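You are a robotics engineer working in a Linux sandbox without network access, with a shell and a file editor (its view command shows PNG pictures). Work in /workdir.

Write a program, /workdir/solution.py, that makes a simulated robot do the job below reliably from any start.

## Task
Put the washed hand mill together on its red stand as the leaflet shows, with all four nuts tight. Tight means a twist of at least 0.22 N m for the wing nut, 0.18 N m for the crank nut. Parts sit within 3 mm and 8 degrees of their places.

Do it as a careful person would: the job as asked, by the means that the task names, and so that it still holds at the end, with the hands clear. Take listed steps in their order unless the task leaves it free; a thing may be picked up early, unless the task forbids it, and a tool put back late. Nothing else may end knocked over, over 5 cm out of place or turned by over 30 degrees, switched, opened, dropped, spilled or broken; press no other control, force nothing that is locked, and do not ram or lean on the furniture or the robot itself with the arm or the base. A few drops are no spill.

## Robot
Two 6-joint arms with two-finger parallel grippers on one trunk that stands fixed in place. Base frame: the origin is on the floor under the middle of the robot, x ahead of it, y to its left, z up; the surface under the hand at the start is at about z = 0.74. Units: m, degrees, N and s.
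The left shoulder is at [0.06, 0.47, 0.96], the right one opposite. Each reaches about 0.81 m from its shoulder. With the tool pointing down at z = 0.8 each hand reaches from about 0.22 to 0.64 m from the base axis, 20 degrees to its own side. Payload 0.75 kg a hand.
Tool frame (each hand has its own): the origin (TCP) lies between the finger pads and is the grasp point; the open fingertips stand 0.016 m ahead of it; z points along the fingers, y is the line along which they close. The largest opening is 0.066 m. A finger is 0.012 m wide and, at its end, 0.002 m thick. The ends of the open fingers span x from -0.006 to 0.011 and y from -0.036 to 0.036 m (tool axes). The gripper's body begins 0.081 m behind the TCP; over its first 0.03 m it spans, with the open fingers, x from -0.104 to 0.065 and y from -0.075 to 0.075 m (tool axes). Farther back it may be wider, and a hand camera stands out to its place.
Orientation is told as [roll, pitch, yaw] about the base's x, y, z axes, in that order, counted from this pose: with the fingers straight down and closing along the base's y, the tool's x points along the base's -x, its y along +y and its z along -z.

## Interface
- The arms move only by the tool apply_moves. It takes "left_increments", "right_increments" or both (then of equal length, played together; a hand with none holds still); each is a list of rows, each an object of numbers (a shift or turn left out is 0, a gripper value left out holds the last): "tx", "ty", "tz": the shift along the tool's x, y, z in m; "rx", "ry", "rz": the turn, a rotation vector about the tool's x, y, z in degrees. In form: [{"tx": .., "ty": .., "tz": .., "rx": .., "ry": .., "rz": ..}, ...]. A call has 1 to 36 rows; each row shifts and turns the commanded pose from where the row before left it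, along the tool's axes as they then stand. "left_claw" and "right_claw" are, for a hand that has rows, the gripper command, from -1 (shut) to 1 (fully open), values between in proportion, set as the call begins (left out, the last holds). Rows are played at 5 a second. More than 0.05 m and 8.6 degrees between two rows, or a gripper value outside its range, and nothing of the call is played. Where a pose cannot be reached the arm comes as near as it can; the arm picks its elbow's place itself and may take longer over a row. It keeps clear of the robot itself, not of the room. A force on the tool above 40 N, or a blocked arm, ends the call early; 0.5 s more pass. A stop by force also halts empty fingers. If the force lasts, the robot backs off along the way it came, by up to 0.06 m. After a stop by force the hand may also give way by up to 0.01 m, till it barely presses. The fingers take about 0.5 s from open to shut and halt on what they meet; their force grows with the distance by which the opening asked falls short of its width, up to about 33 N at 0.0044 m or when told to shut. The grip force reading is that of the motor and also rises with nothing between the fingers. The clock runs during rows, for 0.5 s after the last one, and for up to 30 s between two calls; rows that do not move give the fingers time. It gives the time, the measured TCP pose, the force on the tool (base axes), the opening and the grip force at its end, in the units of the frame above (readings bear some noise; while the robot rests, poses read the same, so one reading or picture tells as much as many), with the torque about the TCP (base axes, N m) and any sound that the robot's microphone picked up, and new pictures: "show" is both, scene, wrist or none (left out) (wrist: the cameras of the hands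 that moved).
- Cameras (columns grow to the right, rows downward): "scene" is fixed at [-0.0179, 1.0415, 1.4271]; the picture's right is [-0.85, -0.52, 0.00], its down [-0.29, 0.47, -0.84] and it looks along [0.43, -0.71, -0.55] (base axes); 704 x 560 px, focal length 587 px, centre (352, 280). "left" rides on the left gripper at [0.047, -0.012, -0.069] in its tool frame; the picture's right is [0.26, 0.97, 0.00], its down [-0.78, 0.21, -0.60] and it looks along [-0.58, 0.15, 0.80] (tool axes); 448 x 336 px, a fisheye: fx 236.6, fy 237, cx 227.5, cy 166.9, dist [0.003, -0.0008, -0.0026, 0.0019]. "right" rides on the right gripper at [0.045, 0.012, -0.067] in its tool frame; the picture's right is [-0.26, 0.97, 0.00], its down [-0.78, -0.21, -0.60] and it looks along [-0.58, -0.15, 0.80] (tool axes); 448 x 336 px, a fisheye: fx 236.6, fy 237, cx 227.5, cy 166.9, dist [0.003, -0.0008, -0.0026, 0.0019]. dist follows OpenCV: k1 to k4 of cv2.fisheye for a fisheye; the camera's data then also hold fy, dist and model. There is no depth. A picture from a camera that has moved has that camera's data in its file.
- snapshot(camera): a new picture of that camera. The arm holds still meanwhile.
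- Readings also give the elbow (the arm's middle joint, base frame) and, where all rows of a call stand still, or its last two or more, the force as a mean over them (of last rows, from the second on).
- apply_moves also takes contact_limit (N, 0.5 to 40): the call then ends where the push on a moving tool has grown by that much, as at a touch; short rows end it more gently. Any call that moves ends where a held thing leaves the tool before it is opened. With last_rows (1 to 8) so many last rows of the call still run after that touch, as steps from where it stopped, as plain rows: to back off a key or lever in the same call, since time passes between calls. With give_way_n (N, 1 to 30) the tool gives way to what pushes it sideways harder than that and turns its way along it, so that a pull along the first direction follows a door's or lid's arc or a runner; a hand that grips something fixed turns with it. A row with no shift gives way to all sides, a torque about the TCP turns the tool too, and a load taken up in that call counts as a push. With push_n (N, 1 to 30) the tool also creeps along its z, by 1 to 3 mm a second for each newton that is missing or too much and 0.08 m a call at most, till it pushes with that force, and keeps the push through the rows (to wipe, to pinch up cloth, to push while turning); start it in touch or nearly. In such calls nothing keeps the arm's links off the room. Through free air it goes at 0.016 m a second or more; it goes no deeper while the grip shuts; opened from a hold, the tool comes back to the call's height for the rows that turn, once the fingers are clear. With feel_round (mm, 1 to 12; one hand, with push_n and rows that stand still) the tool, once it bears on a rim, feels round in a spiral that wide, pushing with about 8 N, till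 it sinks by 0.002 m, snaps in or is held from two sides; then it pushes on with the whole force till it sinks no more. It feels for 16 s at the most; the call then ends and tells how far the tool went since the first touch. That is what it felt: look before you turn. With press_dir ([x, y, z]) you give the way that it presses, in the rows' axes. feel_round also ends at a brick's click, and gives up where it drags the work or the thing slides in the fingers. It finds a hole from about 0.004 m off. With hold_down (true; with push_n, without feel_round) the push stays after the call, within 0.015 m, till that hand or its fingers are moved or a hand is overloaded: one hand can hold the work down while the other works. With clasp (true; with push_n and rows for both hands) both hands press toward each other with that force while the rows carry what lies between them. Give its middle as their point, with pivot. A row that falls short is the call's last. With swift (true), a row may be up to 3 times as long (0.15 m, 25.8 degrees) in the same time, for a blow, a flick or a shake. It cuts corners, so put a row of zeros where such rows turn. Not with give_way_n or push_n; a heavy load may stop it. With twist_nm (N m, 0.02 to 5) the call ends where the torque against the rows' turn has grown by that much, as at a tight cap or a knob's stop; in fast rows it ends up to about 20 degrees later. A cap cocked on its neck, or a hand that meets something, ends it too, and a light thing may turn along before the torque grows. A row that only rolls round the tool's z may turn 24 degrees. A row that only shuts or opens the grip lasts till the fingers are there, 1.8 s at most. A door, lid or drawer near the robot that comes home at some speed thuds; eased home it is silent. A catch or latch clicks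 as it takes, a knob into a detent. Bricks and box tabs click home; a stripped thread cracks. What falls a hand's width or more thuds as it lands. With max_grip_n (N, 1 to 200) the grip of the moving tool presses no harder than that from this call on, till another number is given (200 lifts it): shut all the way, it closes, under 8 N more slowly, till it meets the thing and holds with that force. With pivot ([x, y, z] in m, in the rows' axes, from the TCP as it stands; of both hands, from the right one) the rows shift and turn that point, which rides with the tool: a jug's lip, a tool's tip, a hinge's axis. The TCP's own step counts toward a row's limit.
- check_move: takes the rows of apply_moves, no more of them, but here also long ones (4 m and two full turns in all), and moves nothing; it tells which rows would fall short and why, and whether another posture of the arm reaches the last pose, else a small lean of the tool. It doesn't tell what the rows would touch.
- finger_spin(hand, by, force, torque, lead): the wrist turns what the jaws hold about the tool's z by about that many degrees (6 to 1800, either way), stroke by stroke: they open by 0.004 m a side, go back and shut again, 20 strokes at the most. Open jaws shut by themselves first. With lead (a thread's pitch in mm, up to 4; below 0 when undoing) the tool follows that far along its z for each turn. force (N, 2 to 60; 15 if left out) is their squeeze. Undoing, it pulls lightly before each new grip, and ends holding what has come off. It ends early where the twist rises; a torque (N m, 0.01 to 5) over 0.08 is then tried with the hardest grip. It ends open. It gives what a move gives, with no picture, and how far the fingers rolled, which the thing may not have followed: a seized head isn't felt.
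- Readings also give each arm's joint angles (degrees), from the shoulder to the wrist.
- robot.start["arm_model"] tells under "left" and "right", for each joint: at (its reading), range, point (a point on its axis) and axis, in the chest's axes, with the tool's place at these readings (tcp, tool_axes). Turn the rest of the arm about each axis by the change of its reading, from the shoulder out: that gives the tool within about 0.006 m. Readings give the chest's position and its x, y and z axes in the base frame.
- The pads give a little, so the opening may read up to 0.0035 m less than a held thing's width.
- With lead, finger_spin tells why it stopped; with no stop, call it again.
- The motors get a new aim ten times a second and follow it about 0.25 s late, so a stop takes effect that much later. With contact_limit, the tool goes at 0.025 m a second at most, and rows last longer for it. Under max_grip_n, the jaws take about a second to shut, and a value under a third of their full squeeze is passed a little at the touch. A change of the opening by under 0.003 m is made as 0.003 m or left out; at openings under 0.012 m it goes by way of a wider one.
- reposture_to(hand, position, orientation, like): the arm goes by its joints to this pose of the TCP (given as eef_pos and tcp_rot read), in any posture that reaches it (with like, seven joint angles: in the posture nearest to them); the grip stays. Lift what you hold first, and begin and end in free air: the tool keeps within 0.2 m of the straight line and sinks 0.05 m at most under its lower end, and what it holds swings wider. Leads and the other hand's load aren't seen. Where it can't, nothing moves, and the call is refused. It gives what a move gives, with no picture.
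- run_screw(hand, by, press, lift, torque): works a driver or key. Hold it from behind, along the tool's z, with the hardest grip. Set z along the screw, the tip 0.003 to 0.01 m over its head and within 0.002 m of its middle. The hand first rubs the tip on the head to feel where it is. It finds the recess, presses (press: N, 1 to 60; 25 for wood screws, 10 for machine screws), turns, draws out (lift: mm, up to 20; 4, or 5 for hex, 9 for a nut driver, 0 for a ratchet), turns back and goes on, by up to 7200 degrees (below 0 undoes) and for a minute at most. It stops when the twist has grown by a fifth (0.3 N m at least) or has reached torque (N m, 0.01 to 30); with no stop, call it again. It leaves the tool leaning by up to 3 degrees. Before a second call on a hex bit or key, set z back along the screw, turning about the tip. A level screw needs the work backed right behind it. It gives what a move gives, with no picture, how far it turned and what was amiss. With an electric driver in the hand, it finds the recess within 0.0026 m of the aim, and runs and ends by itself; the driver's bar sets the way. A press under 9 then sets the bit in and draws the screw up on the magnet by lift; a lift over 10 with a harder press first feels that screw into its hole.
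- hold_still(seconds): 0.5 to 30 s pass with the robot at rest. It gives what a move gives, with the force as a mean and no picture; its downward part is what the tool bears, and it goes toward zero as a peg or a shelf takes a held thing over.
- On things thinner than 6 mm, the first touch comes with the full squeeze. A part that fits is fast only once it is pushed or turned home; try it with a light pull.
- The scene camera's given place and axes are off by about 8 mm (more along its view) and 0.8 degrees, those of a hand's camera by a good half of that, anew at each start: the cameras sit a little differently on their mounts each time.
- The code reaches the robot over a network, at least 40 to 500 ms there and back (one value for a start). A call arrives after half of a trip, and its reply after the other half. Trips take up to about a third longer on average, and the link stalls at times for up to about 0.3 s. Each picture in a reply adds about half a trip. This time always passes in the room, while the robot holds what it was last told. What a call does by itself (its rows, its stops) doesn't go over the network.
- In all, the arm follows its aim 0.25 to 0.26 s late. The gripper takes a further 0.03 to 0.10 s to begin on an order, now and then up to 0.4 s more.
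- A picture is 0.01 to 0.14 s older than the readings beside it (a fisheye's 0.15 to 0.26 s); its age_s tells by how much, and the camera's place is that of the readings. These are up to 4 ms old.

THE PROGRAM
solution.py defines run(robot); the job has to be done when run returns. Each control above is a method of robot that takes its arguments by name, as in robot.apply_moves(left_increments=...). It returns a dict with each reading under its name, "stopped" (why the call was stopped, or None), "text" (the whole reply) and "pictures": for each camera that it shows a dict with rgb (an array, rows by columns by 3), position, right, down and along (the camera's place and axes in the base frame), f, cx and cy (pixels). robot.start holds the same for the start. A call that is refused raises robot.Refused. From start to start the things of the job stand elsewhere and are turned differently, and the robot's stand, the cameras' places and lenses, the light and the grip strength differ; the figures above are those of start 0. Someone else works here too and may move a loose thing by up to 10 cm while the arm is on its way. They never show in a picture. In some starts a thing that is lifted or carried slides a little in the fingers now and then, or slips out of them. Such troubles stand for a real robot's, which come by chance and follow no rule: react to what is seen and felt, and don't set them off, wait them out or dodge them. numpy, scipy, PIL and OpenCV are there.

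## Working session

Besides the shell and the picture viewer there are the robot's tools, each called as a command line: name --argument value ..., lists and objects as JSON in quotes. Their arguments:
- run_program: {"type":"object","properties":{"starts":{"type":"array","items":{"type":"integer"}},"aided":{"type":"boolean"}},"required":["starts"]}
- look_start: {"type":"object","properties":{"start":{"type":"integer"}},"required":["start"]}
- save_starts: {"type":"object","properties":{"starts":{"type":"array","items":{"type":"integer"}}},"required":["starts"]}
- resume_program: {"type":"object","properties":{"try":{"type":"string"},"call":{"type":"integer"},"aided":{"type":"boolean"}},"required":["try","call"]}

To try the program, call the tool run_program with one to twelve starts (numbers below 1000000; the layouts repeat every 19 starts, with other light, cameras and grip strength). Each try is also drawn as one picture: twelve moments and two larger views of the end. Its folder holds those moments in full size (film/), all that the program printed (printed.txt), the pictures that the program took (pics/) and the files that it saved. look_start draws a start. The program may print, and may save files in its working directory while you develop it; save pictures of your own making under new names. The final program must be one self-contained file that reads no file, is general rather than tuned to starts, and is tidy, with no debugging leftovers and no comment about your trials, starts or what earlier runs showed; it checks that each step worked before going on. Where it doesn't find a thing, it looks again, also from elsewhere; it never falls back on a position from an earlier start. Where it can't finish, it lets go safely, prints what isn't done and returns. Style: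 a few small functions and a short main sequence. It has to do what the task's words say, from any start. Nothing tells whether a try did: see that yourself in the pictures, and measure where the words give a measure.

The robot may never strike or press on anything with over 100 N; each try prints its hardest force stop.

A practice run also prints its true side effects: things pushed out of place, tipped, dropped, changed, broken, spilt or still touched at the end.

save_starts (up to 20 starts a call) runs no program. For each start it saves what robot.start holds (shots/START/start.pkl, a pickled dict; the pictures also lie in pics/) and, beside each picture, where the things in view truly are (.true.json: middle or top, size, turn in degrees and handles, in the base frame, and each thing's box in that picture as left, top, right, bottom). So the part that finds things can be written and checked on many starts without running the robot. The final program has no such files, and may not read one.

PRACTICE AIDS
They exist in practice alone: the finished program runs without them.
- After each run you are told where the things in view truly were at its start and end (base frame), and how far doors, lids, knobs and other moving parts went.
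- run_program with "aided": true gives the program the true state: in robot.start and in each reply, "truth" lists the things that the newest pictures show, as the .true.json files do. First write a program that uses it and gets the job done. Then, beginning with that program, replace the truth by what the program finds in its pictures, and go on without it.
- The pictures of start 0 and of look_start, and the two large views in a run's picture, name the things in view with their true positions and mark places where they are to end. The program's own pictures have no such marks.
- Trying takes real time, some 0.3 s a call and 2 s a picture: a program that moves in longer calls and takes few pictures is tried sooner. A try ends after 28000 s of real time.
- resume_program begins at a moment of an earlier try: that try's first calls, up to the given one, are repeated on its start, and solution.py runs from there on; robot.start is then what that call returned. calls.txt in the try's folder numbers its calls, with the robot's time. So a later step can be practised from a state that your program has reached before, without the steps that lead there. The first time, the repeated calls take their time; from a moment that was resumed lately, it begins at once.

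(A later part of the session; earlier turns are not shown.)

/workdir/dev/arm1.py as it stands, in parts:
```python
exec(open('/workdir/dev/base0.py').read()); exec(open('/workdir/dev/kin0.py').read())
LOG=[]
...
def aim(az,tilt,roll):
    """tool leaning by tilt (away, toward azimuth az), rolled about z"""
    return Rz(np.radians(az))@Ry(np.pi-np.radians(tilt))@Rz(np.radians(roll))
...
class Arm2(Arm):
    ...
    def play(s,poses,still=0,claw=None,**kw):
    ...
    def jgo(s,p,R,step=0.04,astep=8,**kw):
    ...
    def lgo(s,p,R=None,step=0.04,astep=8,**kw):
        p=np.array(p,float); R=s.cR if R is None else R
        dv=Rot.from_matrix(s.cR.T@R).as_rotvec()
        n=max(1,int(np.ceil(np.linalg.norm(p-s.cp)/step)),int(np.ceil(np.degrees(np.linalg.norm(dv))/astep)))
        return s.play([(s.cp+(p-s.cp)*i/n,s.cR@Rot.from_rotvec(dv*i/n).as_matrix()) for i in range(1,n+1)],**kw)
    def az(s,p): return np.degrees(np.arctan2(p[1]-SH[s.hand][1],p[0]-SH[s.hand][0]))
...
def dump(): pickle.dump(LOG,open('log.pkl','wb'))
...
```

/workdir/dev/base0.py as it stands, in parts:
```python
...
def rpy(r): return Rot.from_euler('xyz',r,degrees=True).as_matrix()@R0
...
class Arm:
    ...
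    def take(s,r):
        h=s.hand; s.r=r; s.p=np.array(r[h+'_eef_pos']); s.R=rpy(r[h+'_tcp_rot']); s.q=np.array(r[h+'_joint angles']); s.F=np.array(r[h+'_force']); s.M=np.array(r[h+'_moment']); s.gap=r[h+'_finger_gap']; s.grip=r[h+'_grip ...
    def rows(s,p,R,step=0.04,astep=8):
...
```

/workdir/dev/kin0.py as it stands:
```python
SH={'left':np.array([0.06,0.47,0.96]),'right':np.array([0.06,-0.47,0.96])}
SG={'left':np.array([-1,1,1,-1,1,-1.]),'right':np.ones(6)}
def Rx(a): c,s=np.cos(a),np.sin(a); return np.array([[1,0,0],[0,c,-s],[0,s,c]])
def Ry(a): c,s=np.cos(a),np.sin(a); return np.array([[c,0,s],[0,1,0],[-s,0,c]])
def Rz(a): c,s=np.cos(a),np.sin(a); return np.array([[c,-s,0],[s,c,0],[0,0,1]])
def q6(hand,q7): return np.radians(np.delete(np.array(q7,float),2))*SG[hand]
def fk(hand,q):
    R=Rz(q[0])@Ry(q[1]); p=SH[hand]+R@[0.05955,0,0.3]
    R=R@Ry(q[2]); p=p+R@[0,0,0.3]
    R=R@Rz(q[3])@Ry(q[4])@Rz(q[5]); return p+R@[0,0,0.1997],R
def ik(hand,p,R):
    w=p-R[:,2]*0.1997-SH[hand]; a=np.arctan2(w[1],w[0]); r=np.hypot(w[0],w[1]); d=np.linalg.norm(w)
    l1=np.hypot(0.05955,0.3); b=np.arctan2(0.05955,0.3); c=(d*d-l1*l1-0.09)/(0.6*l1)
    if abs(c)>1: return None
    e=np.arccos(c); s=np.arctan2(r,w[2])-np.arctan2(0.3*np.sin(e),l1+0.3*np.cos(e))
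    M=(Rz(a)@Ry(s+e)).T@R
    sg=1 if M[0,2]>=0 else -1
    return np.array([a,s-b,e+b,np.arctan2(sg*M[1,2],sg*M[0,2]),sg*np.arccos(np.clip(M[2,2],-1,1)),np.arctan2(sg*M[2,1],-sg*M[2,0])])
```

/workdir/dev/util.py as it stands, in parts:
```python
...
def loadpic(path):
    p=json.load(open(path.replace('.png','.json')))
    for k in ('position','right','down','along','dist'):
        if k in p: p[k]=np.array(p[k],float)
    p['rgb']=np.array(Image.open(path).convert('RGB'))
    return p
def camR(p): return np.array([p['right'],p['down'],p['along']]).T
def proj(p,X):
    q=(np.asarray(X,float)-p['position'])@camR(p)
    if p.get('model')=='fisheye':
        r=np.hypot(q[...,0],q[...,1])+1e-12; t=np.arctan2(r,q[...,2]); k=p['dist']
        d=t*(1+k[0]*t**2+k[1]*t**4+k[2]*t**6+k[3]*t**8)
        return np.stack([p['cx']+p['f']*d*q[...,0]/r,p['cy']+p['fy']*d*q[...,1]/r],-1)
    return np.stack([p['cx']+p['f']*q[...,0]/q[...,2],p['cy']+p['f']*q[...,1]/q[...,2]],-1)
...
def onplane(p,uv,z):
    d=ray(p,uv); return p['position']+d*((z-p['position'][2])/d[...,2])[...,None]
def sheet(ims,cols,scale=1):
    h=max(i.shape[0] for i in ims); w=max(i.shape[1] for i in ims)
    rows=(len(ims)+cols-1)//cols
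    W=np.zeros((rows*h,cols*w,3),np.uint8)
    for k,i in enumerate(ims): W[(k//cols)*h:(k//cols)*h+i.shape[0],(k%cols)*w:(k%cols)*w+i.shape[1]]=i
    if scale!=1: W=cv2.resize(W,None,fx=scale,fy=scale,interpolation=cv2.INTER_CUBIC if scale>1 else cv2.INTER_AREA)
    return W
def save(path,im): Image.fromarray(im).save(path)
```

View /workdir/tmp/a.png

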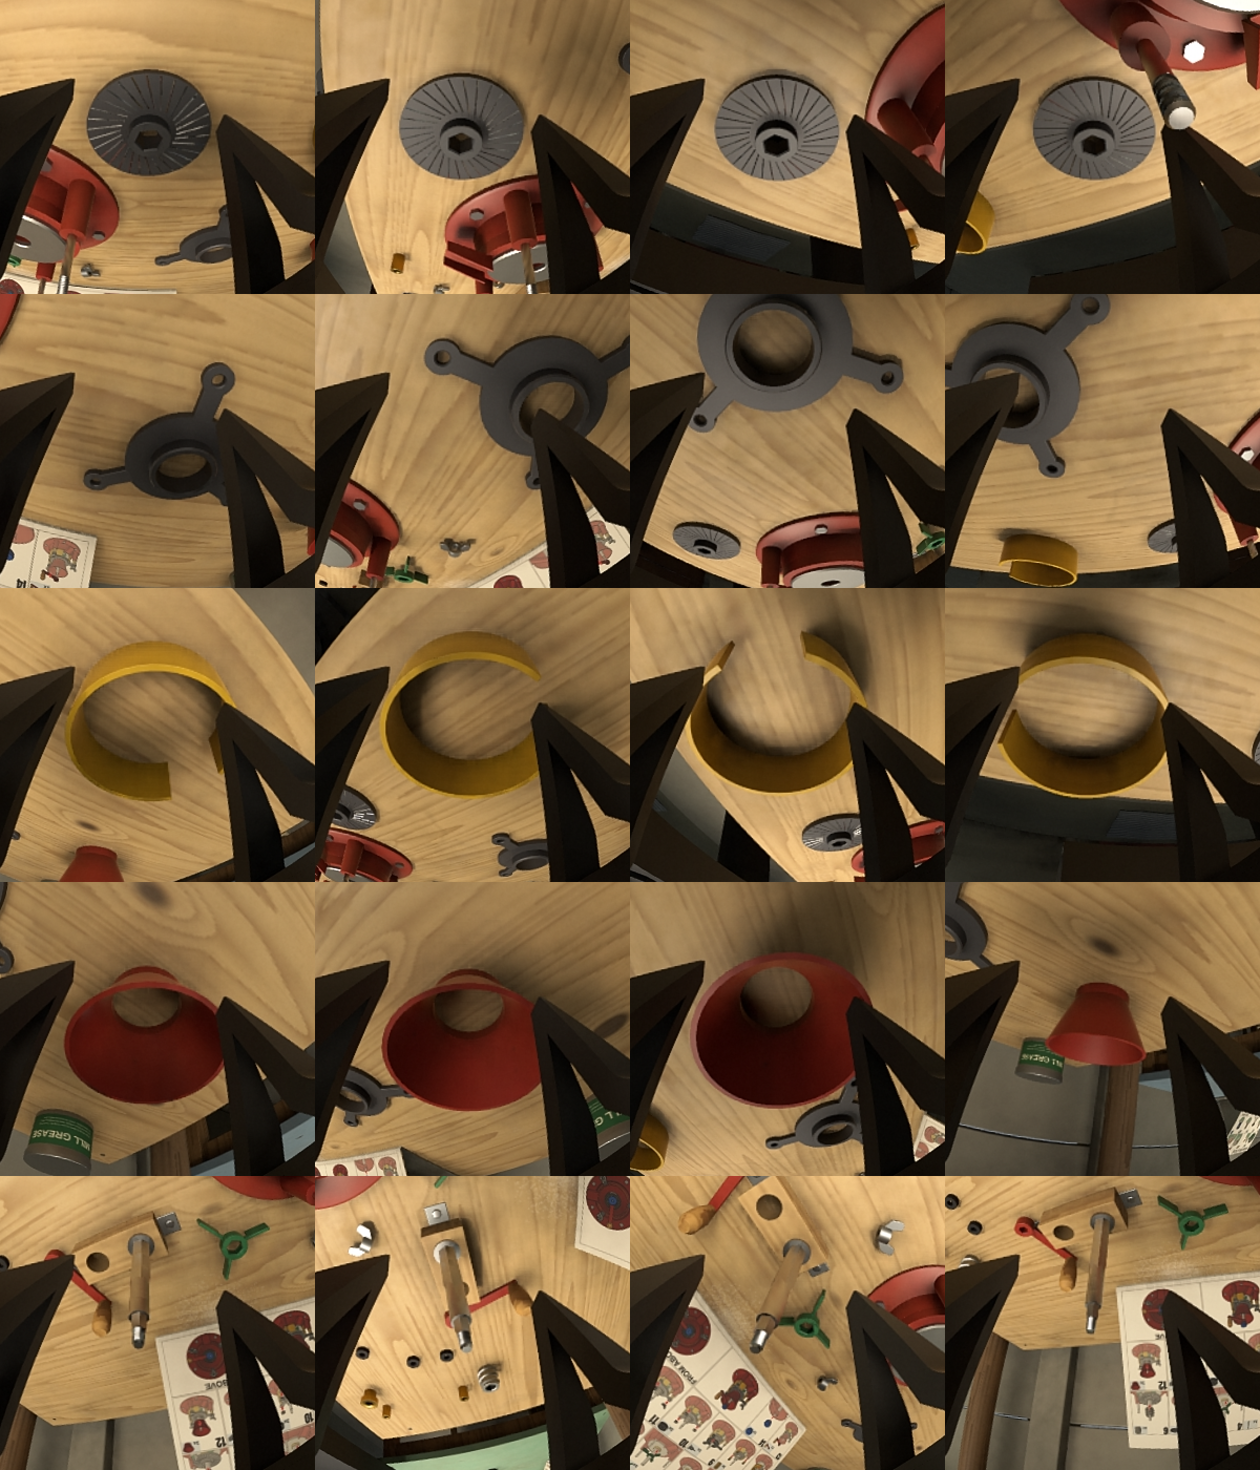

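```bash
cd /workdir; cat > dev/sfm.py <<'E'
import sys,pickle,time; sys.path.insert(0,'/workdir/dev')
from util import *
from scipy.spatial.transform import Rotation as Rot
import scipy.sparse as sp, scipy.sparse.linalg as spl
ZT=0.74
def setpose(p,R,t):
    q=dict(p); q['position']=t; q['right'],q['down'],q['along']=R.T; return q
def fingermask(pics):
    m=np.percentile([p['rgb'].max(2) for p in pics],90,axis=0)<62
    return cv2.dilate(m.astype(np.uint8),np.ones((9,9),np.uint8))>0
def woodmask(rgb):
    f=cv2.GaussianBlur(rgb.astype(np.float32),(0,0),1)+3
    a=np.log(f[...,0]/f[...,1]); b=np.log(f[...,1]/f[...,2]); ok=(f[...,1]>70)&(a>0.08)&(a<0.45)&(b>0.15)&(b<0.7)
    a0,b0=np.median(a[ok]),np.median(b[ok])
    return (abs(a-a0)<0.12)&(abs(b-b0)<0.2)&(f[...,1]>45)
def ortho(p,fm,res=0.0007,half=0.2):
    c=onplane(p,np.array([227,130.]),ZT)[:2]; c=np.round(c/res)*res
    n=int(2*half/res); g=np.mgrid[0:n,0:n].transpose(1,2,0)*res+c-half
    X=np.dstack([g,np.full((n,n),ZT)]); uv=proj(p,X).astype(np.float32)
    gr=np.log(p['rgb'][...,1:].astype(np.float32).mean(2)+8)
    wm=cv2.erode((woodmask(p['rgb'])&~fm).astype(np.uint8),np.ones((5,5),np.uint8)).astype(np.float32)
    o=cv2.remap(gr,uv[...,0],uv[...,1],cv2.INTER_CUBIC); m=cv2.remap(wm,uv[...,0],uv[...,1],cv2.INTER_LINEAR)>0.99
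    d=X-p['position']; dist=np.linalg.norm(d,axis=2)
    m&=(dist*dist/abs(d[...,2])/236<0.0028)
    mf=m.astype(np.float32)
    bl=lambda s: cv2.GaussianBlur(o*mf,(0,0),s)/(cv2.GaussianBlur(mf,(0,0),s)+1e-4)
    return (bl(1.3)-bl(7))*mf,m,c-half,res
def patchmatch(A,B,rad,P=24,step=24):
    (a,ma,oa,res),(b,mb,ob,_)=A,B; off=np.round((oa-ob)/res).astype(int); out=[]
    for i in range(P,a.shape[0]-P,step):
        for j in range(P,a.shape[1]-P,step):
            k,l=i+off[0],j+off[1]
            if min(k,l)<P+rad or max(k,l)>=b.shape[0]-P-rad: continue
            if ma[i-P:i+P,j-P:j+P].mean()<0.9 or mb[k-P:k+P,l-P:l+P].mean()<0.9: continue
            t=a[i-P:i+P+1,j-P:j+P+1]
            r=cv2.matchTemplate(b[k-P-rad:k+P+rad+1,l-P-rad:l+P+rad+1],t,cv2.TM_CCOEFF_NORMED)
            y,x=np.unravel_index(r.argmax(),r.shape)
            if r[y,x]<0.7 or min(y,x)<2 or max(y,x)>=2*rad-1: continue
            g=np.array([r[y+1,x]-r[y-1,x],r[y,x+1]-r[y,x-1]])/2
            hxy=(r[y+1,x+1]+r[y-1,x-1]-r[y+1,x-1]-r[y-1,x+1])/4
            H=-np.array([[r[y+1,x]+r[y-1,x]-2*r[y,x],hxy],[hxy,r[y,x+1]+r[y,x-1]-2*r[y,x]]])
            w,V=np.linalg.eigh(H)
            if w[0]<=1e-4: continue
            d=np.clip(np.linalg.solve(H,g),-1,1)
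            Wm=(V*np.sqrt(w/0.1)).T
            out.append((oa+np.array([i,j])*res,ob+(np.array([k+y-rad,l+x-rad])+d)*res,Wm,r[y,x]))
    return out
def solve(pics,P0,M,sig,sp_=0.01,sr=0.06):
    n=len(pics); I,J,ra,rb,W=M
    Rs=np.array([camR(p) for p in pics]); ts=np.array([p['position'] for p in pics])
    def side(I,r):
        d=np.einsum('nij,nj->ni',Rs[I],r); s=(ZT-ts[I,2])/d[:,2]; v=d*s[:,None]; X=ts[I]+v
        Pj=np.zeros((len(I),2,3)); Pj[:,0,0]=Pj[:,1,1]=1; Pj[:,:,2]=-d[:,:2]/d[:,2:]
        S=np.cross(np.eye(3)[None],v[:,None,:]).transpose(0,2,1)
        return X[:,:2],np.concatenate([Pj,Pj@S],2)
    for it in range(25):
        Xa,Ja=side(I,ra); Xb,Jb=side(J,rb)
        e=np.einsum('nij,nj->ni',W,Xa-Xb)/0.0003; s=max(sig*0.75**it,1.5); w=1/np.sqrt(1+(e**2).sum(1)/s**2)/np.sqrt(1+(e**2).sum(1)/(9*s*s))
        H=np.zeros((n,n,6,6)); g=np.zeros((n,6)); Ja=W@Ja/0.0003*w[:,None,None]; Jb=-W@Jb/0.0003*w[:,None,None]; ew=e*w[:,None]
        for (a,A) in((I,Ja),(J,Jb)):
            np.add.at(g,a,np.einsum('nki,nk->ni',A,ew))
            for (b,B) in((I,Ja),(J,Jb)): np.add.at(H,(a,b),A.transpose(0,2,1)@B)
        pw=1/np.array([sp_]*3+[sr]*3)**2
        for i in range(n):
            H[i,i]+=np.diag(pw); g[i]+=pw*np.r_[ts[i]-P0[i]['position'],Rot.from_matrix(Rs[i]@camR(P0[i]).T).as_rotvec()]
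        # hold the mean height: the scale is not seen
        Hf=H.transpose(0,2,1,3).reshape(6*n,6*n); gf=g.ravel(); v=np.zeros((n,6)); v[:,2]=1/n; v=v.ravel()
        Hf=Hf+1e13*np.outer(v,v); gf=gf+1e13*v*np.mean(ts[:,2]-[p['position'][2] for p in P0]-DZ[0])
        dx=-np.linalg.solve(Hf,gf).reshape(n,6); ts=ts+dx[:,:3]; Rs=Rot.from_rotvec(dx[:,3:]).as_matrix()@Rs
    en=np.linalg.norm(e,axis=1); print('matches',len(I),'median',np.median(en),'inl',(en<3).mean(),flush=True)
    cnt=np.bincount(np.r_[I[en<3],J[en<3]],minlength=n)
    return [dict(setpose(p,R,t),cnt=c) for p,R,t,c in zip(pics,Rs,ts,cnt)]
DZ=[0]
def sfm(P0,rads=((45,0.001),(16,0.001),(8,0.0007),(5,0.0006))):
    fm=fingermask(P0); pics=list(P0); rng=np.random.default_rng(0)
    for rad,res in rads:
        O=[ortho(p,fm,res,0.24) for p in pics]; I=[];J=[];ra=[];rb=[];W=[]
        for i in range(len(pics)):
            d=np.array([np.linalg.norm(O[i][2]-o[2]) for o in O]); d[i]=9
            for j in np.argsort(d+rng.random(len(d))*0.15)[:8]:
                m=patchmatch(O[i],O[j],rad,P=22,step=26)
                if not m: continue
                for k,(lst,idx) in enumerate(((ra,i),(rb,j))):
                    X=np.c_[np.array([a[k] for a in m]),np.full(len(m),ZT)]-pics[idx]['position']; X=X@camR(pics[idx]); lst+=list(X/np.linalg.norm(X,axis=1,keepdims=True))
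                I+=[i]*len(m);J+=[j]*len(m);W+=[a[2] for a in m]
        pics=solve(pics,P0,tuple(map(np.array,(I,J,ra,rb,W))),rad*2)
    return pics
if __name__=='__main__':
    d,h=sys.argv[1:3]
    L=[r for r in pickle.load(open(d+'/log.pkl','rb')) if r.get('pictures') and h in r['pictures']]
    pics=sfm([r['pictures'][h] for r in L])
    pickle.dump((L,pics),open(d+f'/sfm_{h}.pkl','wb'))
    np.set_printoptions(precision=1,suppress=True)
    for r,p in zip(L,pics):
        p0=r['pictures'][h]; print(r.get('tag','')[:8],p['cnt'],(p['position']-p0['position'])*1e3,np.degrees(Rot.from_matrix(camR(p)@camR(p0).T).as_rotvec()),r[h+'_joint angles'])
E
time timeout 500 python3 dev/sfm.py runs/006_start10 left
```

```text
matches 2791 median 0.7863005061074939 inl 0.8889286993908994
matches 3616 median 0.495995001772188 inl 0.9305862831858407
matches 11534 median 0.3643152099148156 inl 0.9793653546037802
matches 17518 median 0.33040249166773983 inl 0.9948053430756936
stand 700 [-2.3  4.3 -0.5] [ 2.2 -0.4  1. ] [30.9, 13.1, 0.0, 106.0, 0.4, 60.3, 2.8]
stand 1007 [-0.1  5.3  1.3] [ 2.4 -0.3  1.1] [21.5, 15.4, 0.0, 102.6, 0.4, 61.5, -56.5]
stand 1007 [2.3 4.6 1.2] [ 2.3 -0.4  1.3] [18.4, 26.2, 0.0, 85.4, 0.5, 68.2, -109.8]
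stand 868 [ 3.7  2.6 -0.3] [ 2.1 -0.6  1.6] [22.0, 38.0, 0.0, 65.0, 0.4, 76.6, -155.7]
stand 596 [-2.9  0.4 -2.6] [ 2.  -0.6  1.2] [37.3, 21.0, 0.0, 93.7, 0.2, 64.9, 59.1]
stand 1078 [-0.5 -1.4 -2.8] [ 1.8 -0.6  1.5] [36.2, 33.1, 0.0, 73.4, 0.3, 73.0, 108.0]
stand 671 [ 2.1 -0.6 -1.8] [ 1.9 -0.7  1.8] [30.3, 42.0, 0.0, 57.6, 0.3, 79.9, 152.0]
stand 889 [-1.6  3.4 -2.3] [ 1.3 -0.1  0.6] [34.5, -9.2, 0.0, 137.8, -3.8, 31.1, 9.6]
stand 1096 [ 1.6  3.8 -0.2] [1.3 0.2 0.8] [13.2, 7.5, 0.0, 116.8, 9.4, 36.5, -111.3]
stand 913 [-1.8 -2.  -2.6] [ 0.9 -0.2  0.8] [39.4, 13.9, 0.0, 107.2, -5.9, 38.9, 105.5]
stand 701 [-2.8  4.  -0.4] [ 2.2 -0.4  1. ] [30.7, 13.8, 0.0, 105.7, 0.5, 59.8, 2.6]
stand 1053 [1.8 4.8 2. ] [ 2.4 -0.4  1.2] [19.1, 21.9, 0.0, 93.4, 0.5, 64.4, -89.2]
stand 720 [ 3.5  2.6 -0. ] [ 2.1 -0.6  1.6] [22.3, 37.6, 0.0, 66.5, 0.4, 75.8, -155.8]
stand 856 [-1.5 -1.  -3.1] [ 1.9 -0.6  1.4] [37.0, 28.4, 0.0, 82.3, 0.3, 68.8, 88.6]
stand 1086 [ 2.3 -0.9 -2. ] [ 1.9 -0.7  1.7] [30.1, 41.4, 0.0, 59.3, 0.6, 79.1, 151.8]
round gr 582 [-0.7  0.5  1.3] [1.7 0.3 0.4] [18.3, -0.9, 0.0, 143.0, 0.8, 37.4, 2.8]
round gr 604 [3.9 2.6 2.9] [1.9 0.4 0.5] [3.6, 4.7, 0.0, 135.5, 1.0, 39.6, -92.0]
round gr 458 [ 6.9 -0.7  1.4] [1.6 0.  0.5] [7.9, 13.4, 0.0, 122.4, 0.9, 43.6, -157.4]
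round gr 421 [ 1.1 -5.2 -0.8] [1.5 0.1 0.5] [25.7, 8.5, 0.0, 129.4, 0.5, 41.6, 90.6]
round gr 510 [ 5.5 -4.7  0.2] [ 1.5 -0.1  0.6] [17.5, 15.0, 0.0, 119.4, 0.5, 44.9, 152.0]
three-ea 698 [-6.  -2.8  0.8] [2.1 0.7 0.8] [2.1, 27.8, 0.0, 97.7, 0.9, 54.4, 1.3]
three-ea 749 [-2.8  0.9  3.1] [2.3 0.7 1. ] [-6.2, 33.5, 0.0, 87.6, 1.0, 59.0, -86.9]
three-ea 838 [ 0.8 -1.2  1.9] [2.3 0.3 1.3] [-3.9, 45.3, 0.0, 65.5, 0.8, 69.2, -154.4]
three-ea 794 [-2.4 -7.  -1.4] [1.9 0.4 1.2] [6.9, 38.4, 0.0, 78.3, 0.7, 63.3, 86.3]
three-ea 718 [ 1.1 -4.5 -0.1] [2.  0.2 1.4] [1.9, 48.1, 0.0, 60.0, 1.0, 71.9, 151.3]
guard ri 469 [-1.7 -7.2  1.7] [1.3 1.4 0.4] [-23.2, 2.5, 0.0, 139.1, 1.7, 38.4, 1.4]
guard ri 453 [-0.  -2.3  3.9] [1.5 1.4 0.5] [-34.6, 7.2, 0.0, 133.0, 1.9, 40.1, -90.0]
guard ri 477 [ 5.2 -2.7  2.8] [1.5 1.1 0.6] [-31.6, 14.7, 0.0, 121.3, 1.5, 44.3, -156.8]
guard ri 465 [  3.4 -10.3  -0.2] [1.2 1.  0.5] [-17.1, 10.3, 0.0, 127.9, 1.8, 41.6, 87.6]
guard ri 482 [ 6.4 -6.4  1.3] [1.4 0.8 0.5] [-23.7, 16.0, 0.0, 119.0, 1.5, 44.9, 151.0]
mill hop 602 [ -6.7 -10.3   0.9] [1.9 1.6 1.4] [-23.0, 41.6, 0.0, 67.0, 1.0, 71.8, 1.4]
mill hop 413 [-6.  -6.   3.9] [2.2 1.7 1.7] [-30.2, 50.7, 0.0, 51.0, 1.0, 79.4, -85.7]
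mill hop 482 [-2.  -5.9  2.5] [1.7 1.1 1.8] [-28.4, 55.0, 0.0, 43.0, 1.6, 72.6, -153.9]
mill hop 503 [ -1.8 -11.9  -1.4] [1.9 1.3 2.2] [-18.7, 62.5, 0.0, 28.6, 1.0, 89.9, 85.6]
mill hop 414 [ 0.1 -8.3  1. ] [1.6 1.  1.9] [-23.0, 62.5, 0.0, 31.1, 0.9, 79.0, 151.1]
mill hop 692 [-4.7 -9.6 -2.5] [0.4 0.8 0.3] [-19.2, 9.8, 0.0, 127.9, -8.1, 12.8, 12.7]
wing nut 646 [-0.5  9.1  1.5] [ 1.7 -1.1  0.9] [55.3, 39.8, 0.0, 83.0, -0.3, 56.8, 0.9]
wing nut 598 [5.2 9.2 2.9] [ 1.7 -1.5  1. ] [51.1, 42.8, 0.0, 77.1, -0.1, 59.6, -83.1]
wing nut 417 [6.5 4.6 2.2] [ 1.4 -1.5  1.2] [52.0, 49.7, 0.0, 63.7, -0.2, 66.2, -152.2]
wing nut 516 [-1.3  3.7 -0.9] [ 1.4 -1.   1.1] [57.6, 46.0, 0.0, 70.9, -0.1, 62.9, 83.1]
wing nut 698 [3.  1.6 0.2] [ 1.3 -1.3  1.4] [55.2, 51.2, 0.0, 60.7, 0.1, 67.3, 150.5]
wing nut 571 [-1.6  8.3 -1.5] [0.9 0.  0.3] [56.2, 24.5, 0.0, 117.5, -4.6, 12.4, 6.2]
shaft 1075 [-5.1  8.  -2.3] [ 2.1 -0.8  2.2] [40.3, 44.5, 0.0, 44.8, 0.0, 86.4, 1.2]
shaft 1214 [-1.1  9.8 -0.5] [ 2.  -0.8  2.3] [34.7, 47.4, 0.0, 40.1, 1.0, 83.4, -84.5]
shaft 1290 [ 1.2  5.7 -0.1] [ 1.3 -0.7  2. ] [36.4, 49.7, 0.0, 39.5, 1.2, 72.5, -152.9]
shaft 1006 [-4.4  2.7 -4.2] [ 1.4 -0.5  2.1] [43.8, 47.8, 0.0, 41.7, -1.0, 77.1, 84.6]
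shaft 998 [-0.5  2.1 -2.1] [ 1.  -0.6  2.2] [40.3, 51.9, 0.0, 31.4, 0.0, 76.8, 150.9]
shaft 760 [-4.5  8.1 -4.4] [ 1.3 -0.2  1.2] [41.6, 18.0, 0.0, 91.6, -1.0, 45.2, 2.6]
real	0m28.108s
user	0m28.029s
sys	0m0.728s
```

```bash
cd /workdir; timeout 500 python3 dev/sfm.py runs/006_start0 right | head -4; cat > dev/fitkin.py <<'E'
import sys,pickle; sys.path.insert(0,'/workdir/dev')
from util import *
exec(open('/workdir/dev/base0.py').read()); exec(open('/workdir/dev/kin0.py').read())
from scipy.optimize import least_squares
d,h=sys.argv[1:3]
L,pics=pickle.load(open(d+f'/sfm_{h}.pkl','rb'))
ALL=pickle.load(open(d+'/log.pkl','rb'))
def rv(v): return Rot.from_rotvec(v).as_matrix()
Q=[];CM=[];DIR=[];LAG=[]
for r,p in zip(L,pics):
    p0=r['pictures'][h]; R=rpy(r[h+'_tcp_rot']); t=np.array(r[h+'_eef_pos'])
    CM.append((R.T@camR(p0),R.T@(p0['position']-t)))
Rc=Rot.from_matrix([c[0] for c in CM]).mean().as_matrix(); tc=np.mean([c[1] for c in CM],0)
print('mount spread',np.std([c[1] for c in CM],0)*1e3,np.degrees(np.std([Rot.from_matrix(Rc.T@c[0]).as_rotvec() for c in CM],0)),tc)
for r in L:
    p0=r['pictures'][h]; U,_,V=np.linalg.svd(camR(p0)); R=U@V@Rc.T; q=ik(h,p0['position']-R@tc,R); qr=q6(h,r[h+'_joint angles'])
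    q=ik(h,np.array(r[h+'_eef_pos']),R); Q.append(q); LAG.append(q-ik(h,r['cp'],r['cR']))
    k=[i for i,a in enumerate(ALL) if a['time']==r['time']][0]; dq=np.zeros(6)
    for a in ALL[max(0,k-3):k][::-1]:
        e=q-q6(h,a[h+'_joint angles']); dq=np.where((dq==0)&(abs(e)>0.01),np.sign(e),dq)
    DIR.append(dq)
Q=np.array(Q);DIR=np.array(DIR);LAG=np.array(LAG)
def chain(q,x):
    g=lambda n,k:x.get(n,np.zeros(k))
    a2=q[1]+0.196;a3=q[1]+q[2]; R=fk(h,q)[1]; Rf=Rz(q[0])@Ry(a3); R4=Rf@Rz(q[3])
    tz=R[:,2]; ax=[None,Rz(q[0])[:,1],Rz(q[0])[:,1],Rf[:,2],R4[:,1],tz]
    tq=lambda a,v:np.cross(v,[0,0,-1])@a
    c=g('c',12); tx=R[:,0]
    dq=g('off',6)+np.array([0,c[0]*np.sin(a2)+c[1]*np.sin(a3)+c[2]*tq(ax[1],tz),c[3]*np.sin(a3)+c[4]*tq(ax[2],tz),c[5]*tq(ax[3],tz)+c[6]*tq(ax[3],tx),c[7]*tq(ax[4],tz)+c[8]*tq(ax[4],tx),c[9]*tq(ax[5],tx)])
    dq=dq+g('gain',6)*(q-Q.mean(0))+g('s1',6)*np.sin(q)+g('c1',6)*np.cos(q)
    return dq
def model(i,x):
    g=lambda n,k:x.get(n,np.zeros(k))
    q=Q[i]+chain(Q[i],x)+g('dir',6)*DIR[i]+g('lag',6)*LAG[i]*20
    l=g('len',4); b=g('base',6); m=g('mis',8)
    R=rv(b[3:])@Rz(q[0])@Rx(m[0])@Ry(q[1]); p=SH[h]+b[:3]+R@[0.05955,l[3],0.3+l[0]]
    R=R@Rx(m[1])@Rz(m[2])@Ry(q[2]); p=p+R@[0,0,0.3+l[1]]
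    R=R@Rx(m[3])@Rz(q[3])@Rx(m[4])@Ry(q[4])@Rx(m[5])@Rz(q[5]); p=p+R@[0,0,0.1997]
    c=g('cam',6); return p+R@(tc+c[:3]),R@rv(c[3:])@Rc
SZ=dict(off=6,cam=6,gauge=4,c=12,dir=6,len=4,base=6,gain=6,mis=8,s1=6,c1=6,lag=6)
PR=dict(off=0.05,cam=0.01,gauge=1,c=0.05,dir=0.02,len=0.005,base=0.01,gain=0.03,mis=0.02,s1=0.02,c1=0.02,lag=0.05)
ctr=np.mean([p['position'] for p in pics],0); ctr[2]=0.74
def fit(names,show=False):
    def unpack(v):
        x={};k=0
        for n in names: x[n]=v[k:k+SZ[n]];k+=SZ[n]
        return x
    def res(v):
        x=unpack(v); g=x['gauge']; G=Rz(g[2]); o=[]
        for i,p in enumerate(pics):
            t,R=model(i,x); t2=ctr+(1+g[3])*G@(p['position']-ctr)+[g[0],g[1],0]
            o.append(np.r_[(t-t2)*1e3,Rot.from_matrix(R@(G@camR(p)).T).as_rotvec()*200])
        return np.r_[np.ravel(o),np.concatenate([x[n]/PR[n]*0.2 for n in names])]
    s=least_squares(res,np.zeros(sum(SZ[n] for n in names)),loss='soft_l1',f_scale=0.5,max_nfev=15); x=unpack(s.x)
    e=res(s.x)[:6*len(pics)].reshape(-1,6); print(names,'rms mm',e[:,:3].std(0),'deg',np.degrees(e[:,3:].std(0)/200))
    if show:
        for n in names: print('   ',n,np.round(np.degrees(x[n]),2) if n in('off','c','dir','mis','gain','s1','c1','lag') else np.round(x[n]*1e3,1))
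    return e
if __name__=='__main__':
    fit(['off','cam','gauge'],1)
    fit(['off','cam','gauge','c'],1)
    for ex in (['dir'],['lag'],['len'],['base'],['gain'],['mis']): fit(['off','cam','gauge','c']+ex,ex in(['dir'],))
    print('lag dir',[np.round(np.degrees(np.polyfit(DIR[:,j],LAG[:,j],1)),2) for j in range(6)],np.degrees(LAG.std(0)))
E
timeout 550 python3 dev/fitkin.py runs/006_start10 left
```

```text
matches 1722 median 0.809278845217914 inl 0.8588850174216028
matches 1919 median 0.620398359519009 inl 0.9004689942678479
matches 7198 median 0.39896742420137915 inl 0.9686023895526535
matches 11148 median 0.33075790358236623 inl 0.9936311445999282
mount spread [0.1488 0.1607 0.1848] [0.0402 0.035  0.0327] [ 0.0481 -0.0134 -0.0708]
['off', 'cam', 'gauge'] rms mm [0.2279 0.2484 0.5349] deg [0.089  0.0419 0.0418]
    off [-1.09  0.22 -0.23  2.27  0.52 -2.46]
    cam [ 6.5  0.3 -5.1 -1.9  4.7 -1.7]
    gauge [ -1.9  -3.4 -12.1  22.2]
['off', 'cam', 'gauge', 'c'] rms mm [0.2784 0.2515 0.4999] deg [0.0886 0.0478 0.0403]
    off [-1.    0.25 -0.27  2.25  0.45 -2.51]
    cam [ 6.6  0.4 -5.4 -2.   4.6 -0.4]
    gauge [ -1.8  -2.8 -10.7  22.1]
    c [-0.13  0.08  0.04  0.11  0.03  0.74  0.01 -0.04  0.01  0.03  0.    0.  ]
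['off', 'cam', 'gauge', 'c', 'dir'] rms mm [0.2464 0.2658 0.5213] deg [0.0898 0.048  0.0417]
    off [-0.13  0.09 -0.3   2.23  0.77 -1.57]
    cam [  6.7  -0.5  -5.2  -2.1   6.9 -17. ]
    gauge [ 0.5  2.9  4.8 22.7]
    c [-0.19  0.38  0.02 -0.16  0.08  1.11  0.17 -0.26  0.14 -0.12 -0.   -0.  ]
    dir [-0.01 -0.01  0.05  0.04  0.14  0.02]
['off', 'cam', 'gauge', 'c', 'lag'] rms mm [0.2342 0.247  0.4204] deg [0.0615 0.0616 0.0576]
['off', 'cam', 'gauge', 'c', 'len'] rms mm [0.2055 0.2447 0.4968] deg [0.0933 0.0453 0.0443]
['off', 'cam', 'gauge', 'c', 'base'] rms mm [0.1972 0.2416 0.2205] deg [0.0373 0.0386 0.0386]
['off', 'cam', 'gauge', 'c', 'gain'] rms mm [0.2312 0.2698 0.4858] deg [0.0977 0.0581 0.0492]
['off', 'cam', 'gauge', 'c', 'mis'] rms mm [0.2109 0.2482 0.4913] deg [0.0765 0.0486 0.0451]
lag dir [array([-0.01,  0.03]), array([-0.11,  0.23]), array([-0.12, -0.03]), array([-0.09, -0.68]), array([-0.2 , -0.14]), array([-0.11,  0.36])] [0.0991 0.5859 0.3544 0.7228 0.3015 0.6633]Exception ignored on flushing sys.stdout:
BrokenPipeError: [Errno 32] Broken pipe
```

```bash
cd /workdir; timeout 550 python3 dev/fitkin.py runs/006_start0 right
```

```text
mount spread [0.1723 0.1577 0.1312] [0.0398 0.0382 0.0303] [ 0.0446  0.0113 -0.0654]
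['off', 'cam', 'gauge'] rms mm [3.902  3.4017 0.9398] deg [0.0476 0.0436 0.0617]
    off [ 0.48  0.13 -0.26  1.2  -0.48  0.62]
    cam [  7.4   1.1 -10.2 -10.9  -6.2  10.8]
    gauge [ -5.9   4.7 -11.3  81.4]
['off', 'cam', 'gauge', 'c'] rms mm [3.9862 3.4681 0.7699] deg [0.0562 0.053  0.0624]
    off [ 0.5   0.14 -0.24  1.2  -0.49  0.64]
    cam [  7.4   1.1  -9.9 -10.9  -5.7  11. ]
    gauge [ -6.1   4.3 -11.4  80.5]
    c [-0.11  0.    0.16  0.05  0.24 -0.01  0.02 -0.25  0.05 -0.02  0.    0.  ]
['off', 'cam', 'gauge', 'c', 'dir'] rms mm [2.0735 1.8959 0.5219] deg [0.0505 0.0407 0.0685]
    off [ 0.43  0.35 -0.48  1.21 -0.47  0.54]
    cam [ 11.9   1.7 -18.6 -11.   -5.9   9.4]
    gauge [ -4.2   3.5  -9.3 145. ]
    c [-0.15  0.05 -0.1   0.09  0.22 -0.01 -0.01 -0.27  0.03 -0.03 -0.    0.  ]
    dir [ 0.03  0.01 -0.   -0.01  0.01  0.  ]
['off', 'cam', 'gauge', 'c', 'lag'] rms mm [3.9519 3.4517 0.5537] deg [0.0601 0.0609 0.0615]
['off', 'cam', 'gauge', 'c', 'len'] rms mm [1.4191 1.2199 0.5946] deg [0.1484 0.0602 0.0671]
['off', 'cam', 'gauge', 'c', 'base'] rms mm [0.7023 0.5944 0.2932] deg [0.07   0.074  0.0377]
['off', 'cam', 'gauge', 'c', 'gain'] rms mm [0.8451 0.9571 0.6196] deg [0.0857 0.0817 0.3348]
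['off', 'cam', 'gauge', 'c', 'mis'] rms mm [0.8044 0.9185 0.4727] deg [0.0376 0.0354 0.0438]
lag dir [array([-0.03, -0.03]), array([-1.11,  0.76]), array([-0.68,  0.87]), array([0.17, 0.09]), array([-0.34, -0.8 ]), array([-0.06,  0.21])] [0.1606 0.7262 1.1975 0.3896 0.6104 0.4644]
```

```bash
cd /workdir
cat > solution.py <<'E'
exec(open('/workdir/dev/arm1.py').read())
def run(robot):
    t0=time.time(); print('wall',t0%10000)
    L=Arm2(robot,'left'); Rr=Arm2(robot,'right')
    Rr.jgo([0.3,-0.4,1.05],rpy([0,0,0]))
    L.jgo([0.47,0.3,1.0],aim(-22,10,0),still=3)
    q=ik('left',L.cp,L.cR); w=np.radians([0.05,0.1,0.12,0.15,0.15,0.15])
    for s in [1]*18+[-1]*30+[1]*24:
        q=q+s*w; L.play([fk('left',q)]); LOG[-1]['tag']='tri'
    for i in range(3): L.play([],still=5); LOG[-1]['tag']='hold'
    L.jgo([0.35,0.42,1.0],aim(-10,0,0),still=3); LOG[-1]['tag']='down'
    for i in range(20): L.lgo(L.cp-[0,0,0.005]); LOG[-1]['tag']='down'
    for i in range(10): L.lgo(L.cp+[0,0,0.005]); LOG[-1]['tag']='down'
    rng=np.random.default_rng(0)
    for i in range(30):
        p=np.array([0.45,0.35,0.97])+rng.uniform(-1,1,3)*[0.1,0.15,0.04]
        L.jgo(p,aim(L.az(p),rng.uniform(0,25),rng.uniform(-90,90)),step=0.04 if i%2 else 0.015); LOG[-1]['tag']='rand'
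        L.play([],still=3); LOG[-1]['tag']='rand2'
    print('wall',time.time()%10000,time.time()-t0)
    dump()
E
timeout 60 python3 dev/mock.py 10; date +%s | cut -c7-
```

```text
wall 4496.895137786865
wall 4497.019331693649 0.12419486045837402
calls 168 pics 0
4497
```

run_program --starts '[10,1,2,5]'

```text
start 10: the program ran to its end; ended at 197 s after 168 calls; force stops 0; side effects: none; picture: runs/007_start10/film.png
truly, at the start (base frame, m): flanged bush middle [0.322, -0.166, 0.754], turned -43.0 degrees; mill shaft middle [0.54, 0.077, 0.825], turned -90.0 degrees; meal sweeper middle [0.583, 0.184, 0.751], turned -172.0 degrees; round grinding plate middle [0.344, 0.395, 0.749], turned 156.0 degrees; feed auger middle [0.547, -0.178, 0.76], turned -26.0 degrees; guard ring middle [0.335, 0.603, 0.76], turned 169.0 degrees; three-eared grinding plate middle [0.552, 0.467, 0.749], turned -150.0 degrees; brass spacer middle [0.327, -0.228, 0.753], turned 64.0 degrees; rubber buffer middle [0.368, -0.057, 0.744], turned -44.0 degrees; brass spacer middle [0.494, -0.217, 0.753], turned -169.0 degrees; rubber buffer middle [0.437, -0.104, 0.744], turned -107.0 degrees; brass spacer middle [0.292, 0.161, 0.753], turned -17.0 degrees; rubber buffer middle [0.492, -0.108, 0.744], turned -5.0 degrees; mill hopper middle [0.592, 0.712, 0.775], turned -77.0 degrees; mill crank middle [0.567, -0.02, 0.772], turned 15.0 degrees; wing nut middle [0.364, 0.048, 0.749], turned 77.0 degrees
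truly, at the end (base frame, m): flanged bush middle [0.322, -0.166, 0.754], turned -43.0 degrees; mill shaft middle [0.54, 0.077, 0.825], turned -90.0 degrees; meal sweeper middle [0.583, 0.184, 0.751], turned -172.0 degrees; round grinding plate middle [0.344, 0.395, 0.749], turned 156.0 degrees; feed auger middle [0.547, -0.178, 0.76], turned -26.0 degrees; guard ring middle [0.335, 0.603, 0.76], turned 169.0 degrees; three-eared grinding plate middle [0.552, 0.467, 0.749], turned -150.0 degrees; brass spacer middle [0.327, -0.228, 0.753], turned 64.0 degrees; rubber buffer middle [0.368, -0.057, 0.744], turned -44.0 degrees; brass spacer middle [0.494, -0.217, 0.753], turned -169.0 degrees; rubber buffer middle [0.437, -0.104, 0.744], turned -107.0 degrees; brass spacer middle [0.292, 0.161, 0.753], turned -17.0 degrees; rubber buffer middle [0.492, -0.108, 0.744], turned -5.0 degrees; mill hopper middle [0.592, 0.712, 0.775], turned -77.0 degrees; mill crank middle [0.567, -0.02, 0.772], turned 15.0 degrees; wing nut middle [0.364, 0.048, 0.749], turned 77.0 degrees
wall 4521.735947370529
wall 4638.498185634613 116.76224040985107

start 1: the program ran to its end; ended at 249 s after 168 calls; force stops 0; side effects: none; picture: runs/007_start1/film.png
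truly, at the start (base frame, m): flanged bush middle [0.317, -0.114, 0.754], turned -69.0 degrees; mill shaft middle [0.54, 0.077, 0.825], turned -90.0 degrees; meal sweeper middle [0.637, 0.029, 0.751], turned 164.0 degrees; round grinding plate middle [0.308, 0.472, 0.749], turned -88.0 degrees; feed auger middle [0.492, -0.072, 0.76], turned -117.0 degrees; guard ring middle [0.324, 0.622, 0.76], turned 90.0 degrees; three-eared grinding plate middle [0.508, 0.518, 0.749], turned -50.0 degrees; brass spacer middle [0.296, 0.387, 0.753], turned 159.0 degrees; rubber buffer middle [0.283, 0.069, 0.744], turned 55.0 degrees; brass spacer middle [0.307, 0.205, 0.753], turned 47.0 degrees; rubber buffer middle [0.327, -0.212, 0.744], turned 140.0 degrees; brass spacer middle [0.399, 0.027, 0.753], turned 112.0 degrees; rubber buffer middle [0.4, 0.081, 0.744], turned -104.0 degrees; mill hopper middle [0.522, 0.746, 0.775], turned -103.0 degrees; mill crank middle [0.493, -0.241, 0.77], turned -13.0 degrees; wing nut middle [0.461, 0.112, 0.749], turned 53.0 degrees
truly, at the end (base frame, m): flanged bush middle [0.317, -0.114, 0.754], turned -69.0 degrees; mill shaft middle [0.54, 0.077, 0.825], turned -90.0 degrees; meal sweeper middle [0.637, 0.029, 0.751], turned 164.0 degrees; round grinding plate middle [0.308, 0.472, 0.749], turned -88.0 degrees; feed auger middle [0.492, -0.072, 0.76], turned -117.0 degrees; guard ring middle [0.324, 0.622, 0.76], turned 90.0 degrees; three-eared grinding plate middle [0.508, 0.518, 0.749], turned -50.0 degrees; brass spacer middle [0.296, 0.387, 0.753], turned 159.0 degrees; rubber buffer middle [0.283, 0.069, 0.744], turned 55.0 degrees; brass spacer middle [0.307, 0.205, 0.753], turned 47.0 degrees; rubber buffer middle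 [0.327, -0.212, 0.744], turned 140.0 degrees; brass spacer middle [0.399, 0.027, 0.753], turned 112.0 degrees; rubber buffer middle [0.4, 0.081, 0.744], turned -104.0 degrees; mill hopper middle [0.522, 0.746, 0.775], turned -103.0 degrees; mill crank middle [0.493, -0.241, 0.77], turned -13.0 degrees; wing nut middle [0.461, 0.112, 0.749], turned 53.0 degrees
wall 4522.084166049957
wall 4665.883316516876 143.79915189743042

start 2: the program ran to its end; ended at 208 s after 168 calls; force stops 0; side effects: none; picture: runs/007_start2/film.png
truly, at the start (base frame, m): flanged bush middle [0.346, -0.089, 0.754], turned 55.0 degrees; mill shaft middle [0.54, 0.077, 0.825], turned -90.0 degrees; meal sweeper middle [0.595, -0.077, 0.751], turned 152.0 degrees; round grinding plate middle [0.336, 0.473, 0.749], turned -139.0 degrees; feed auger middle [0.282, -0.047, 0.76], turned -80.0 degrees; guard ring middle [0.359, 0.63, 0.76], turned -6.0 degrees; three-eared grinding plate middle [0.578, 0.496, 0.749], turned 171.0 degrees; brass spacer middle [0.29, 0.011, 0.753], turned -120.0 degrees; rubber buffer middle [0.625, 0.222, 0.744], turned -128.0 degrees; brass spacer middle [0.285, 0.319, 0.753], turned -120.0 degrees; rubber buffer middle [0.358, -0.197, 0.744], turned -157.0 degrees; brass spacer middle [0.462, 0.055, 0.753], turned -4.0 degrees; rubber buffer middle [0.369, -0.001, 0.744], turned 95.0 degrees; mill hopper middle [0.582, 0.748, 0.775], turned -79.0 degrees; mill crank middle [0.489, -0.246, 0.77], turned 150.0 degrees; wing nut middle [0.48, 0.116, 0.749], turned -32.0 degrees
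truly, at the end (base frame, m): flanged bush middle [0.346, -0.089, 0.754], turned 55.0 degrees; mill shaft middle [0.54, 0.077, 0.825], turned -90.0 degrees; meal sweeper middle [0.595, -0.077, 0.751], turned 152.0 degrees; round grinding plate middle [0.336, 0.473, 0.749], turned -139.0 degrees; feed auger middle [0.282, -0.047, 0.76], turned -80.0 degrees; guard ring middle [0.359, 0.63, 0.76], turned -6.0 degrees; three-eared grinding plate middle [0.578, 0.496, 0.749], turned 171.0 degrees; brass spacer middle [0.29, 0.011, 0.753], turned -120.0 degrees; rubber buffer middle [0.625, 0.222, 0.744], turned -128.0 degrees; brass spacer middle [0.285, 0.319, 0.753], turned -120.0 degrees; rubber buffer middle [0.358, -0.197, 0.744], turned -157.0 degrees; brass spacer middle [0.462, 0.055, 0.753], turned -4.0 degrees; rubber buffer middle [0.369, -0.001, 0.744], turned 95.0 degrees; mill hopper middle [0.582, 0.748, 0.775], turned -79.0 degrees; mill crank middle [0.489, -0.246, 0.77], turned 150.0 degrees; wing nut middle [0.48, 0.116, 0.749], turned -32.0 degrees
wall 4521.786377429962
wall 4646.757546901703 124.97117209434509

start 5: the program ran to its end; ended at 225 s after 168 calls; force stops 0; side effects: none; picture: runs/007_start5/film.png
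truly, at the start (base frame, m): flanged bush middle [0.53, 0.203, 0.762], turned -114.0 degrees; mill shaft middle [0.54, -0.023, 0.825], turned -90.0 degrees; meal sweeper middle [0.43, 0.015, 0.751], turned -144.0 degrees; round grinding plate middle [0.395, 0.412, 0.749], turned 89.0 degrees; feed auger middle [0.72, -0.252, 0.76], turned -70.0 degrees; guard ring middle [0.365, 0.554, 0.76], turned 17.0 degrees; three-eared grinding plate middle [0.59, 0.368, 0.749], turned -127.0 degrees; brass spacer middle [0.55, -0.223, 0.753], turned 42.0 degrees; rubber buffer middle [0.304, 0.016, 0.744], turned -43.0 degrees; brass spacer middle [0.334, -0.036, 0.753], turned -61.0 degrees; rubber buffer middle [0.433, -0.12, 0.744], turned 34.0 degrees; brass spacer middle [0.475, -0.158, 0.753], turned -112.0 degrees; rubber buffer middle [0.365, -0.159, 0.744], turned 70.0 degrees; mill hopper middle [0.587, 0.611, 0.775], turned 28.0 degrees; mill crank middle [0.464, -0.279, 0.77], turned 87.0 degrees; wing nut middle [0.296, 0.186, 0.749], turned -169.0 degrees
truly, at the end (base frame, m): flanged bush middle [0.53, 0.203, 0.762], turned -114.0 degrees; mill shaft middle [0.54, -0.023, 0.825], turned -90.0 degrees; meal sweeper middle [0.43, 0.015, 0.751], turned -144.0 degrees; round grinding plate middle [0.395, 0.412, 0.749], turned 89.0 degrees; feed auger middle [0.72, -0.252, 0.76], turned -70.0 degrees; guard ring middle [0.365, 0.554, 0.76], turned 17.0 degrees; three-eared grinding plate middle [0.59, 0.368, 0.749], turned -127.0 degrees; brass spacer middle [0.55, -0.223, 0.753], turned 42.0 degrees; rubber buffer middle [0.304, 0.016, 0.744], turned -43.0 degrees; brass spacer middle [0.334, -0.036, 0.753], turned -61.0 degrees; rubber buffer middle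 [0.433, -0.12, 0.744], turned 34.0 degrees; brass spacer middle [0.475, -0.158, 0.753], turned -112.0 degrees; rubber buffer middle [0.365, -0.159, 0.744], turned 70.0 degrees; mill hopper middle [0.587, 0.611, 0.775], turned 28.0 degrees; mill crank middle [0.464, -0.279, 0.77], turned 87.0 degrees; wing nut middle [0.296, 0.186, 0.749], turned -169.0 degrees
wall 4521.818248748779
wall 4654.618453741074 132.80020785331726
```

```bash
cd /workdir; cat >> dev/util.py <<'E'
def plots(series,path,w=330,h=200,cols=4):
    ims=[]
    for title,curves in series:
        im=np.full((h,w,3),255,np.uint8); P=np.vstack([np.c_[c[0],c[1]] for c in curves]); lo,hi=P.min(0),P.max(0)+1e-9
        for k,c in enumerate(curves):
            u=(np.c_[c[0],c[1]]-lo)/(hi-lo)*[w-20,-(h-40)]+[10,h-10]; col=[(200,0,0),(0,130,0),(0,0,220),(200,120,0),(150,0,150),(0,150,150)][k%6]
            if len(c)<3: cv2.polylines(im,[u.astype(np.int32)],False,col,1,cv2.LINE_AA)
            for x in u: cv2.circle(im,(int(x[0]),int(x[1])),2,col,-1)
        cv2.putText(im,f'{title} x[{lo[0]:.3g},{hi[0]:.3g}] y[{lo[1]:.3g},{hi[1]:.3g}]',(3,14),0,0.42,(0,0,0),1,cv2.LINE_AA); cv2.rectangle(im,(0,0),(w-1,h-1),(150,150,150)); ims.append(im)
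    save(path,sheet(ims,cols))
E
python3 - <<'E'
import sys; sys.path.insert(0,'dev')
from util import *
exec(open('/workdir/dev/base0.py').read()); exec(open('/workdir/dev/kin0.py').read())
D={}
for s in (10,1,2,5):
    L=[r for r in pickle.load(open(f'runs/007_start{s}/log.pkl','rb')) if r['hand']=='left']
    D[s]=(np.array([r.get('tag','') for r in L]),np.degrees([ik('left',r['cp'],r['cR']) for r in L]),np.degrees([ik('left',np.array(r['left_eef_pos']),rpy(r['left_tcp_rot'])) for r in L]))
S=[]
for tag in ('tri','down'):
  for j in range(6):
    S.append((f'{tag} j{j} lag',[(np.arange((t==tag).sum()),(m-c)[t==tag,j]) for t,c,m in D.values()]))
for j in range(6):
    cur=[]
    for t,c,m in D.values():
        i=np.where(t=='rand2')[0]; cur.append((np.clip(c[i,j]-c[i-2,j],-10,10),(m-c)[i,j],1))
    S.append((f'rand j{j}',cur))
plots(S,'tmp/a.png',cols=6,w=270,h=230)
t,c,m=D[10]; i=np.where(t=='rand2')[0]; print(np.abs(m[i]-m[i-1]).mean(0))
E
```

```text
[0.0208 0.0495 0.0817 0.0554 0.0666 0.082 ]
```

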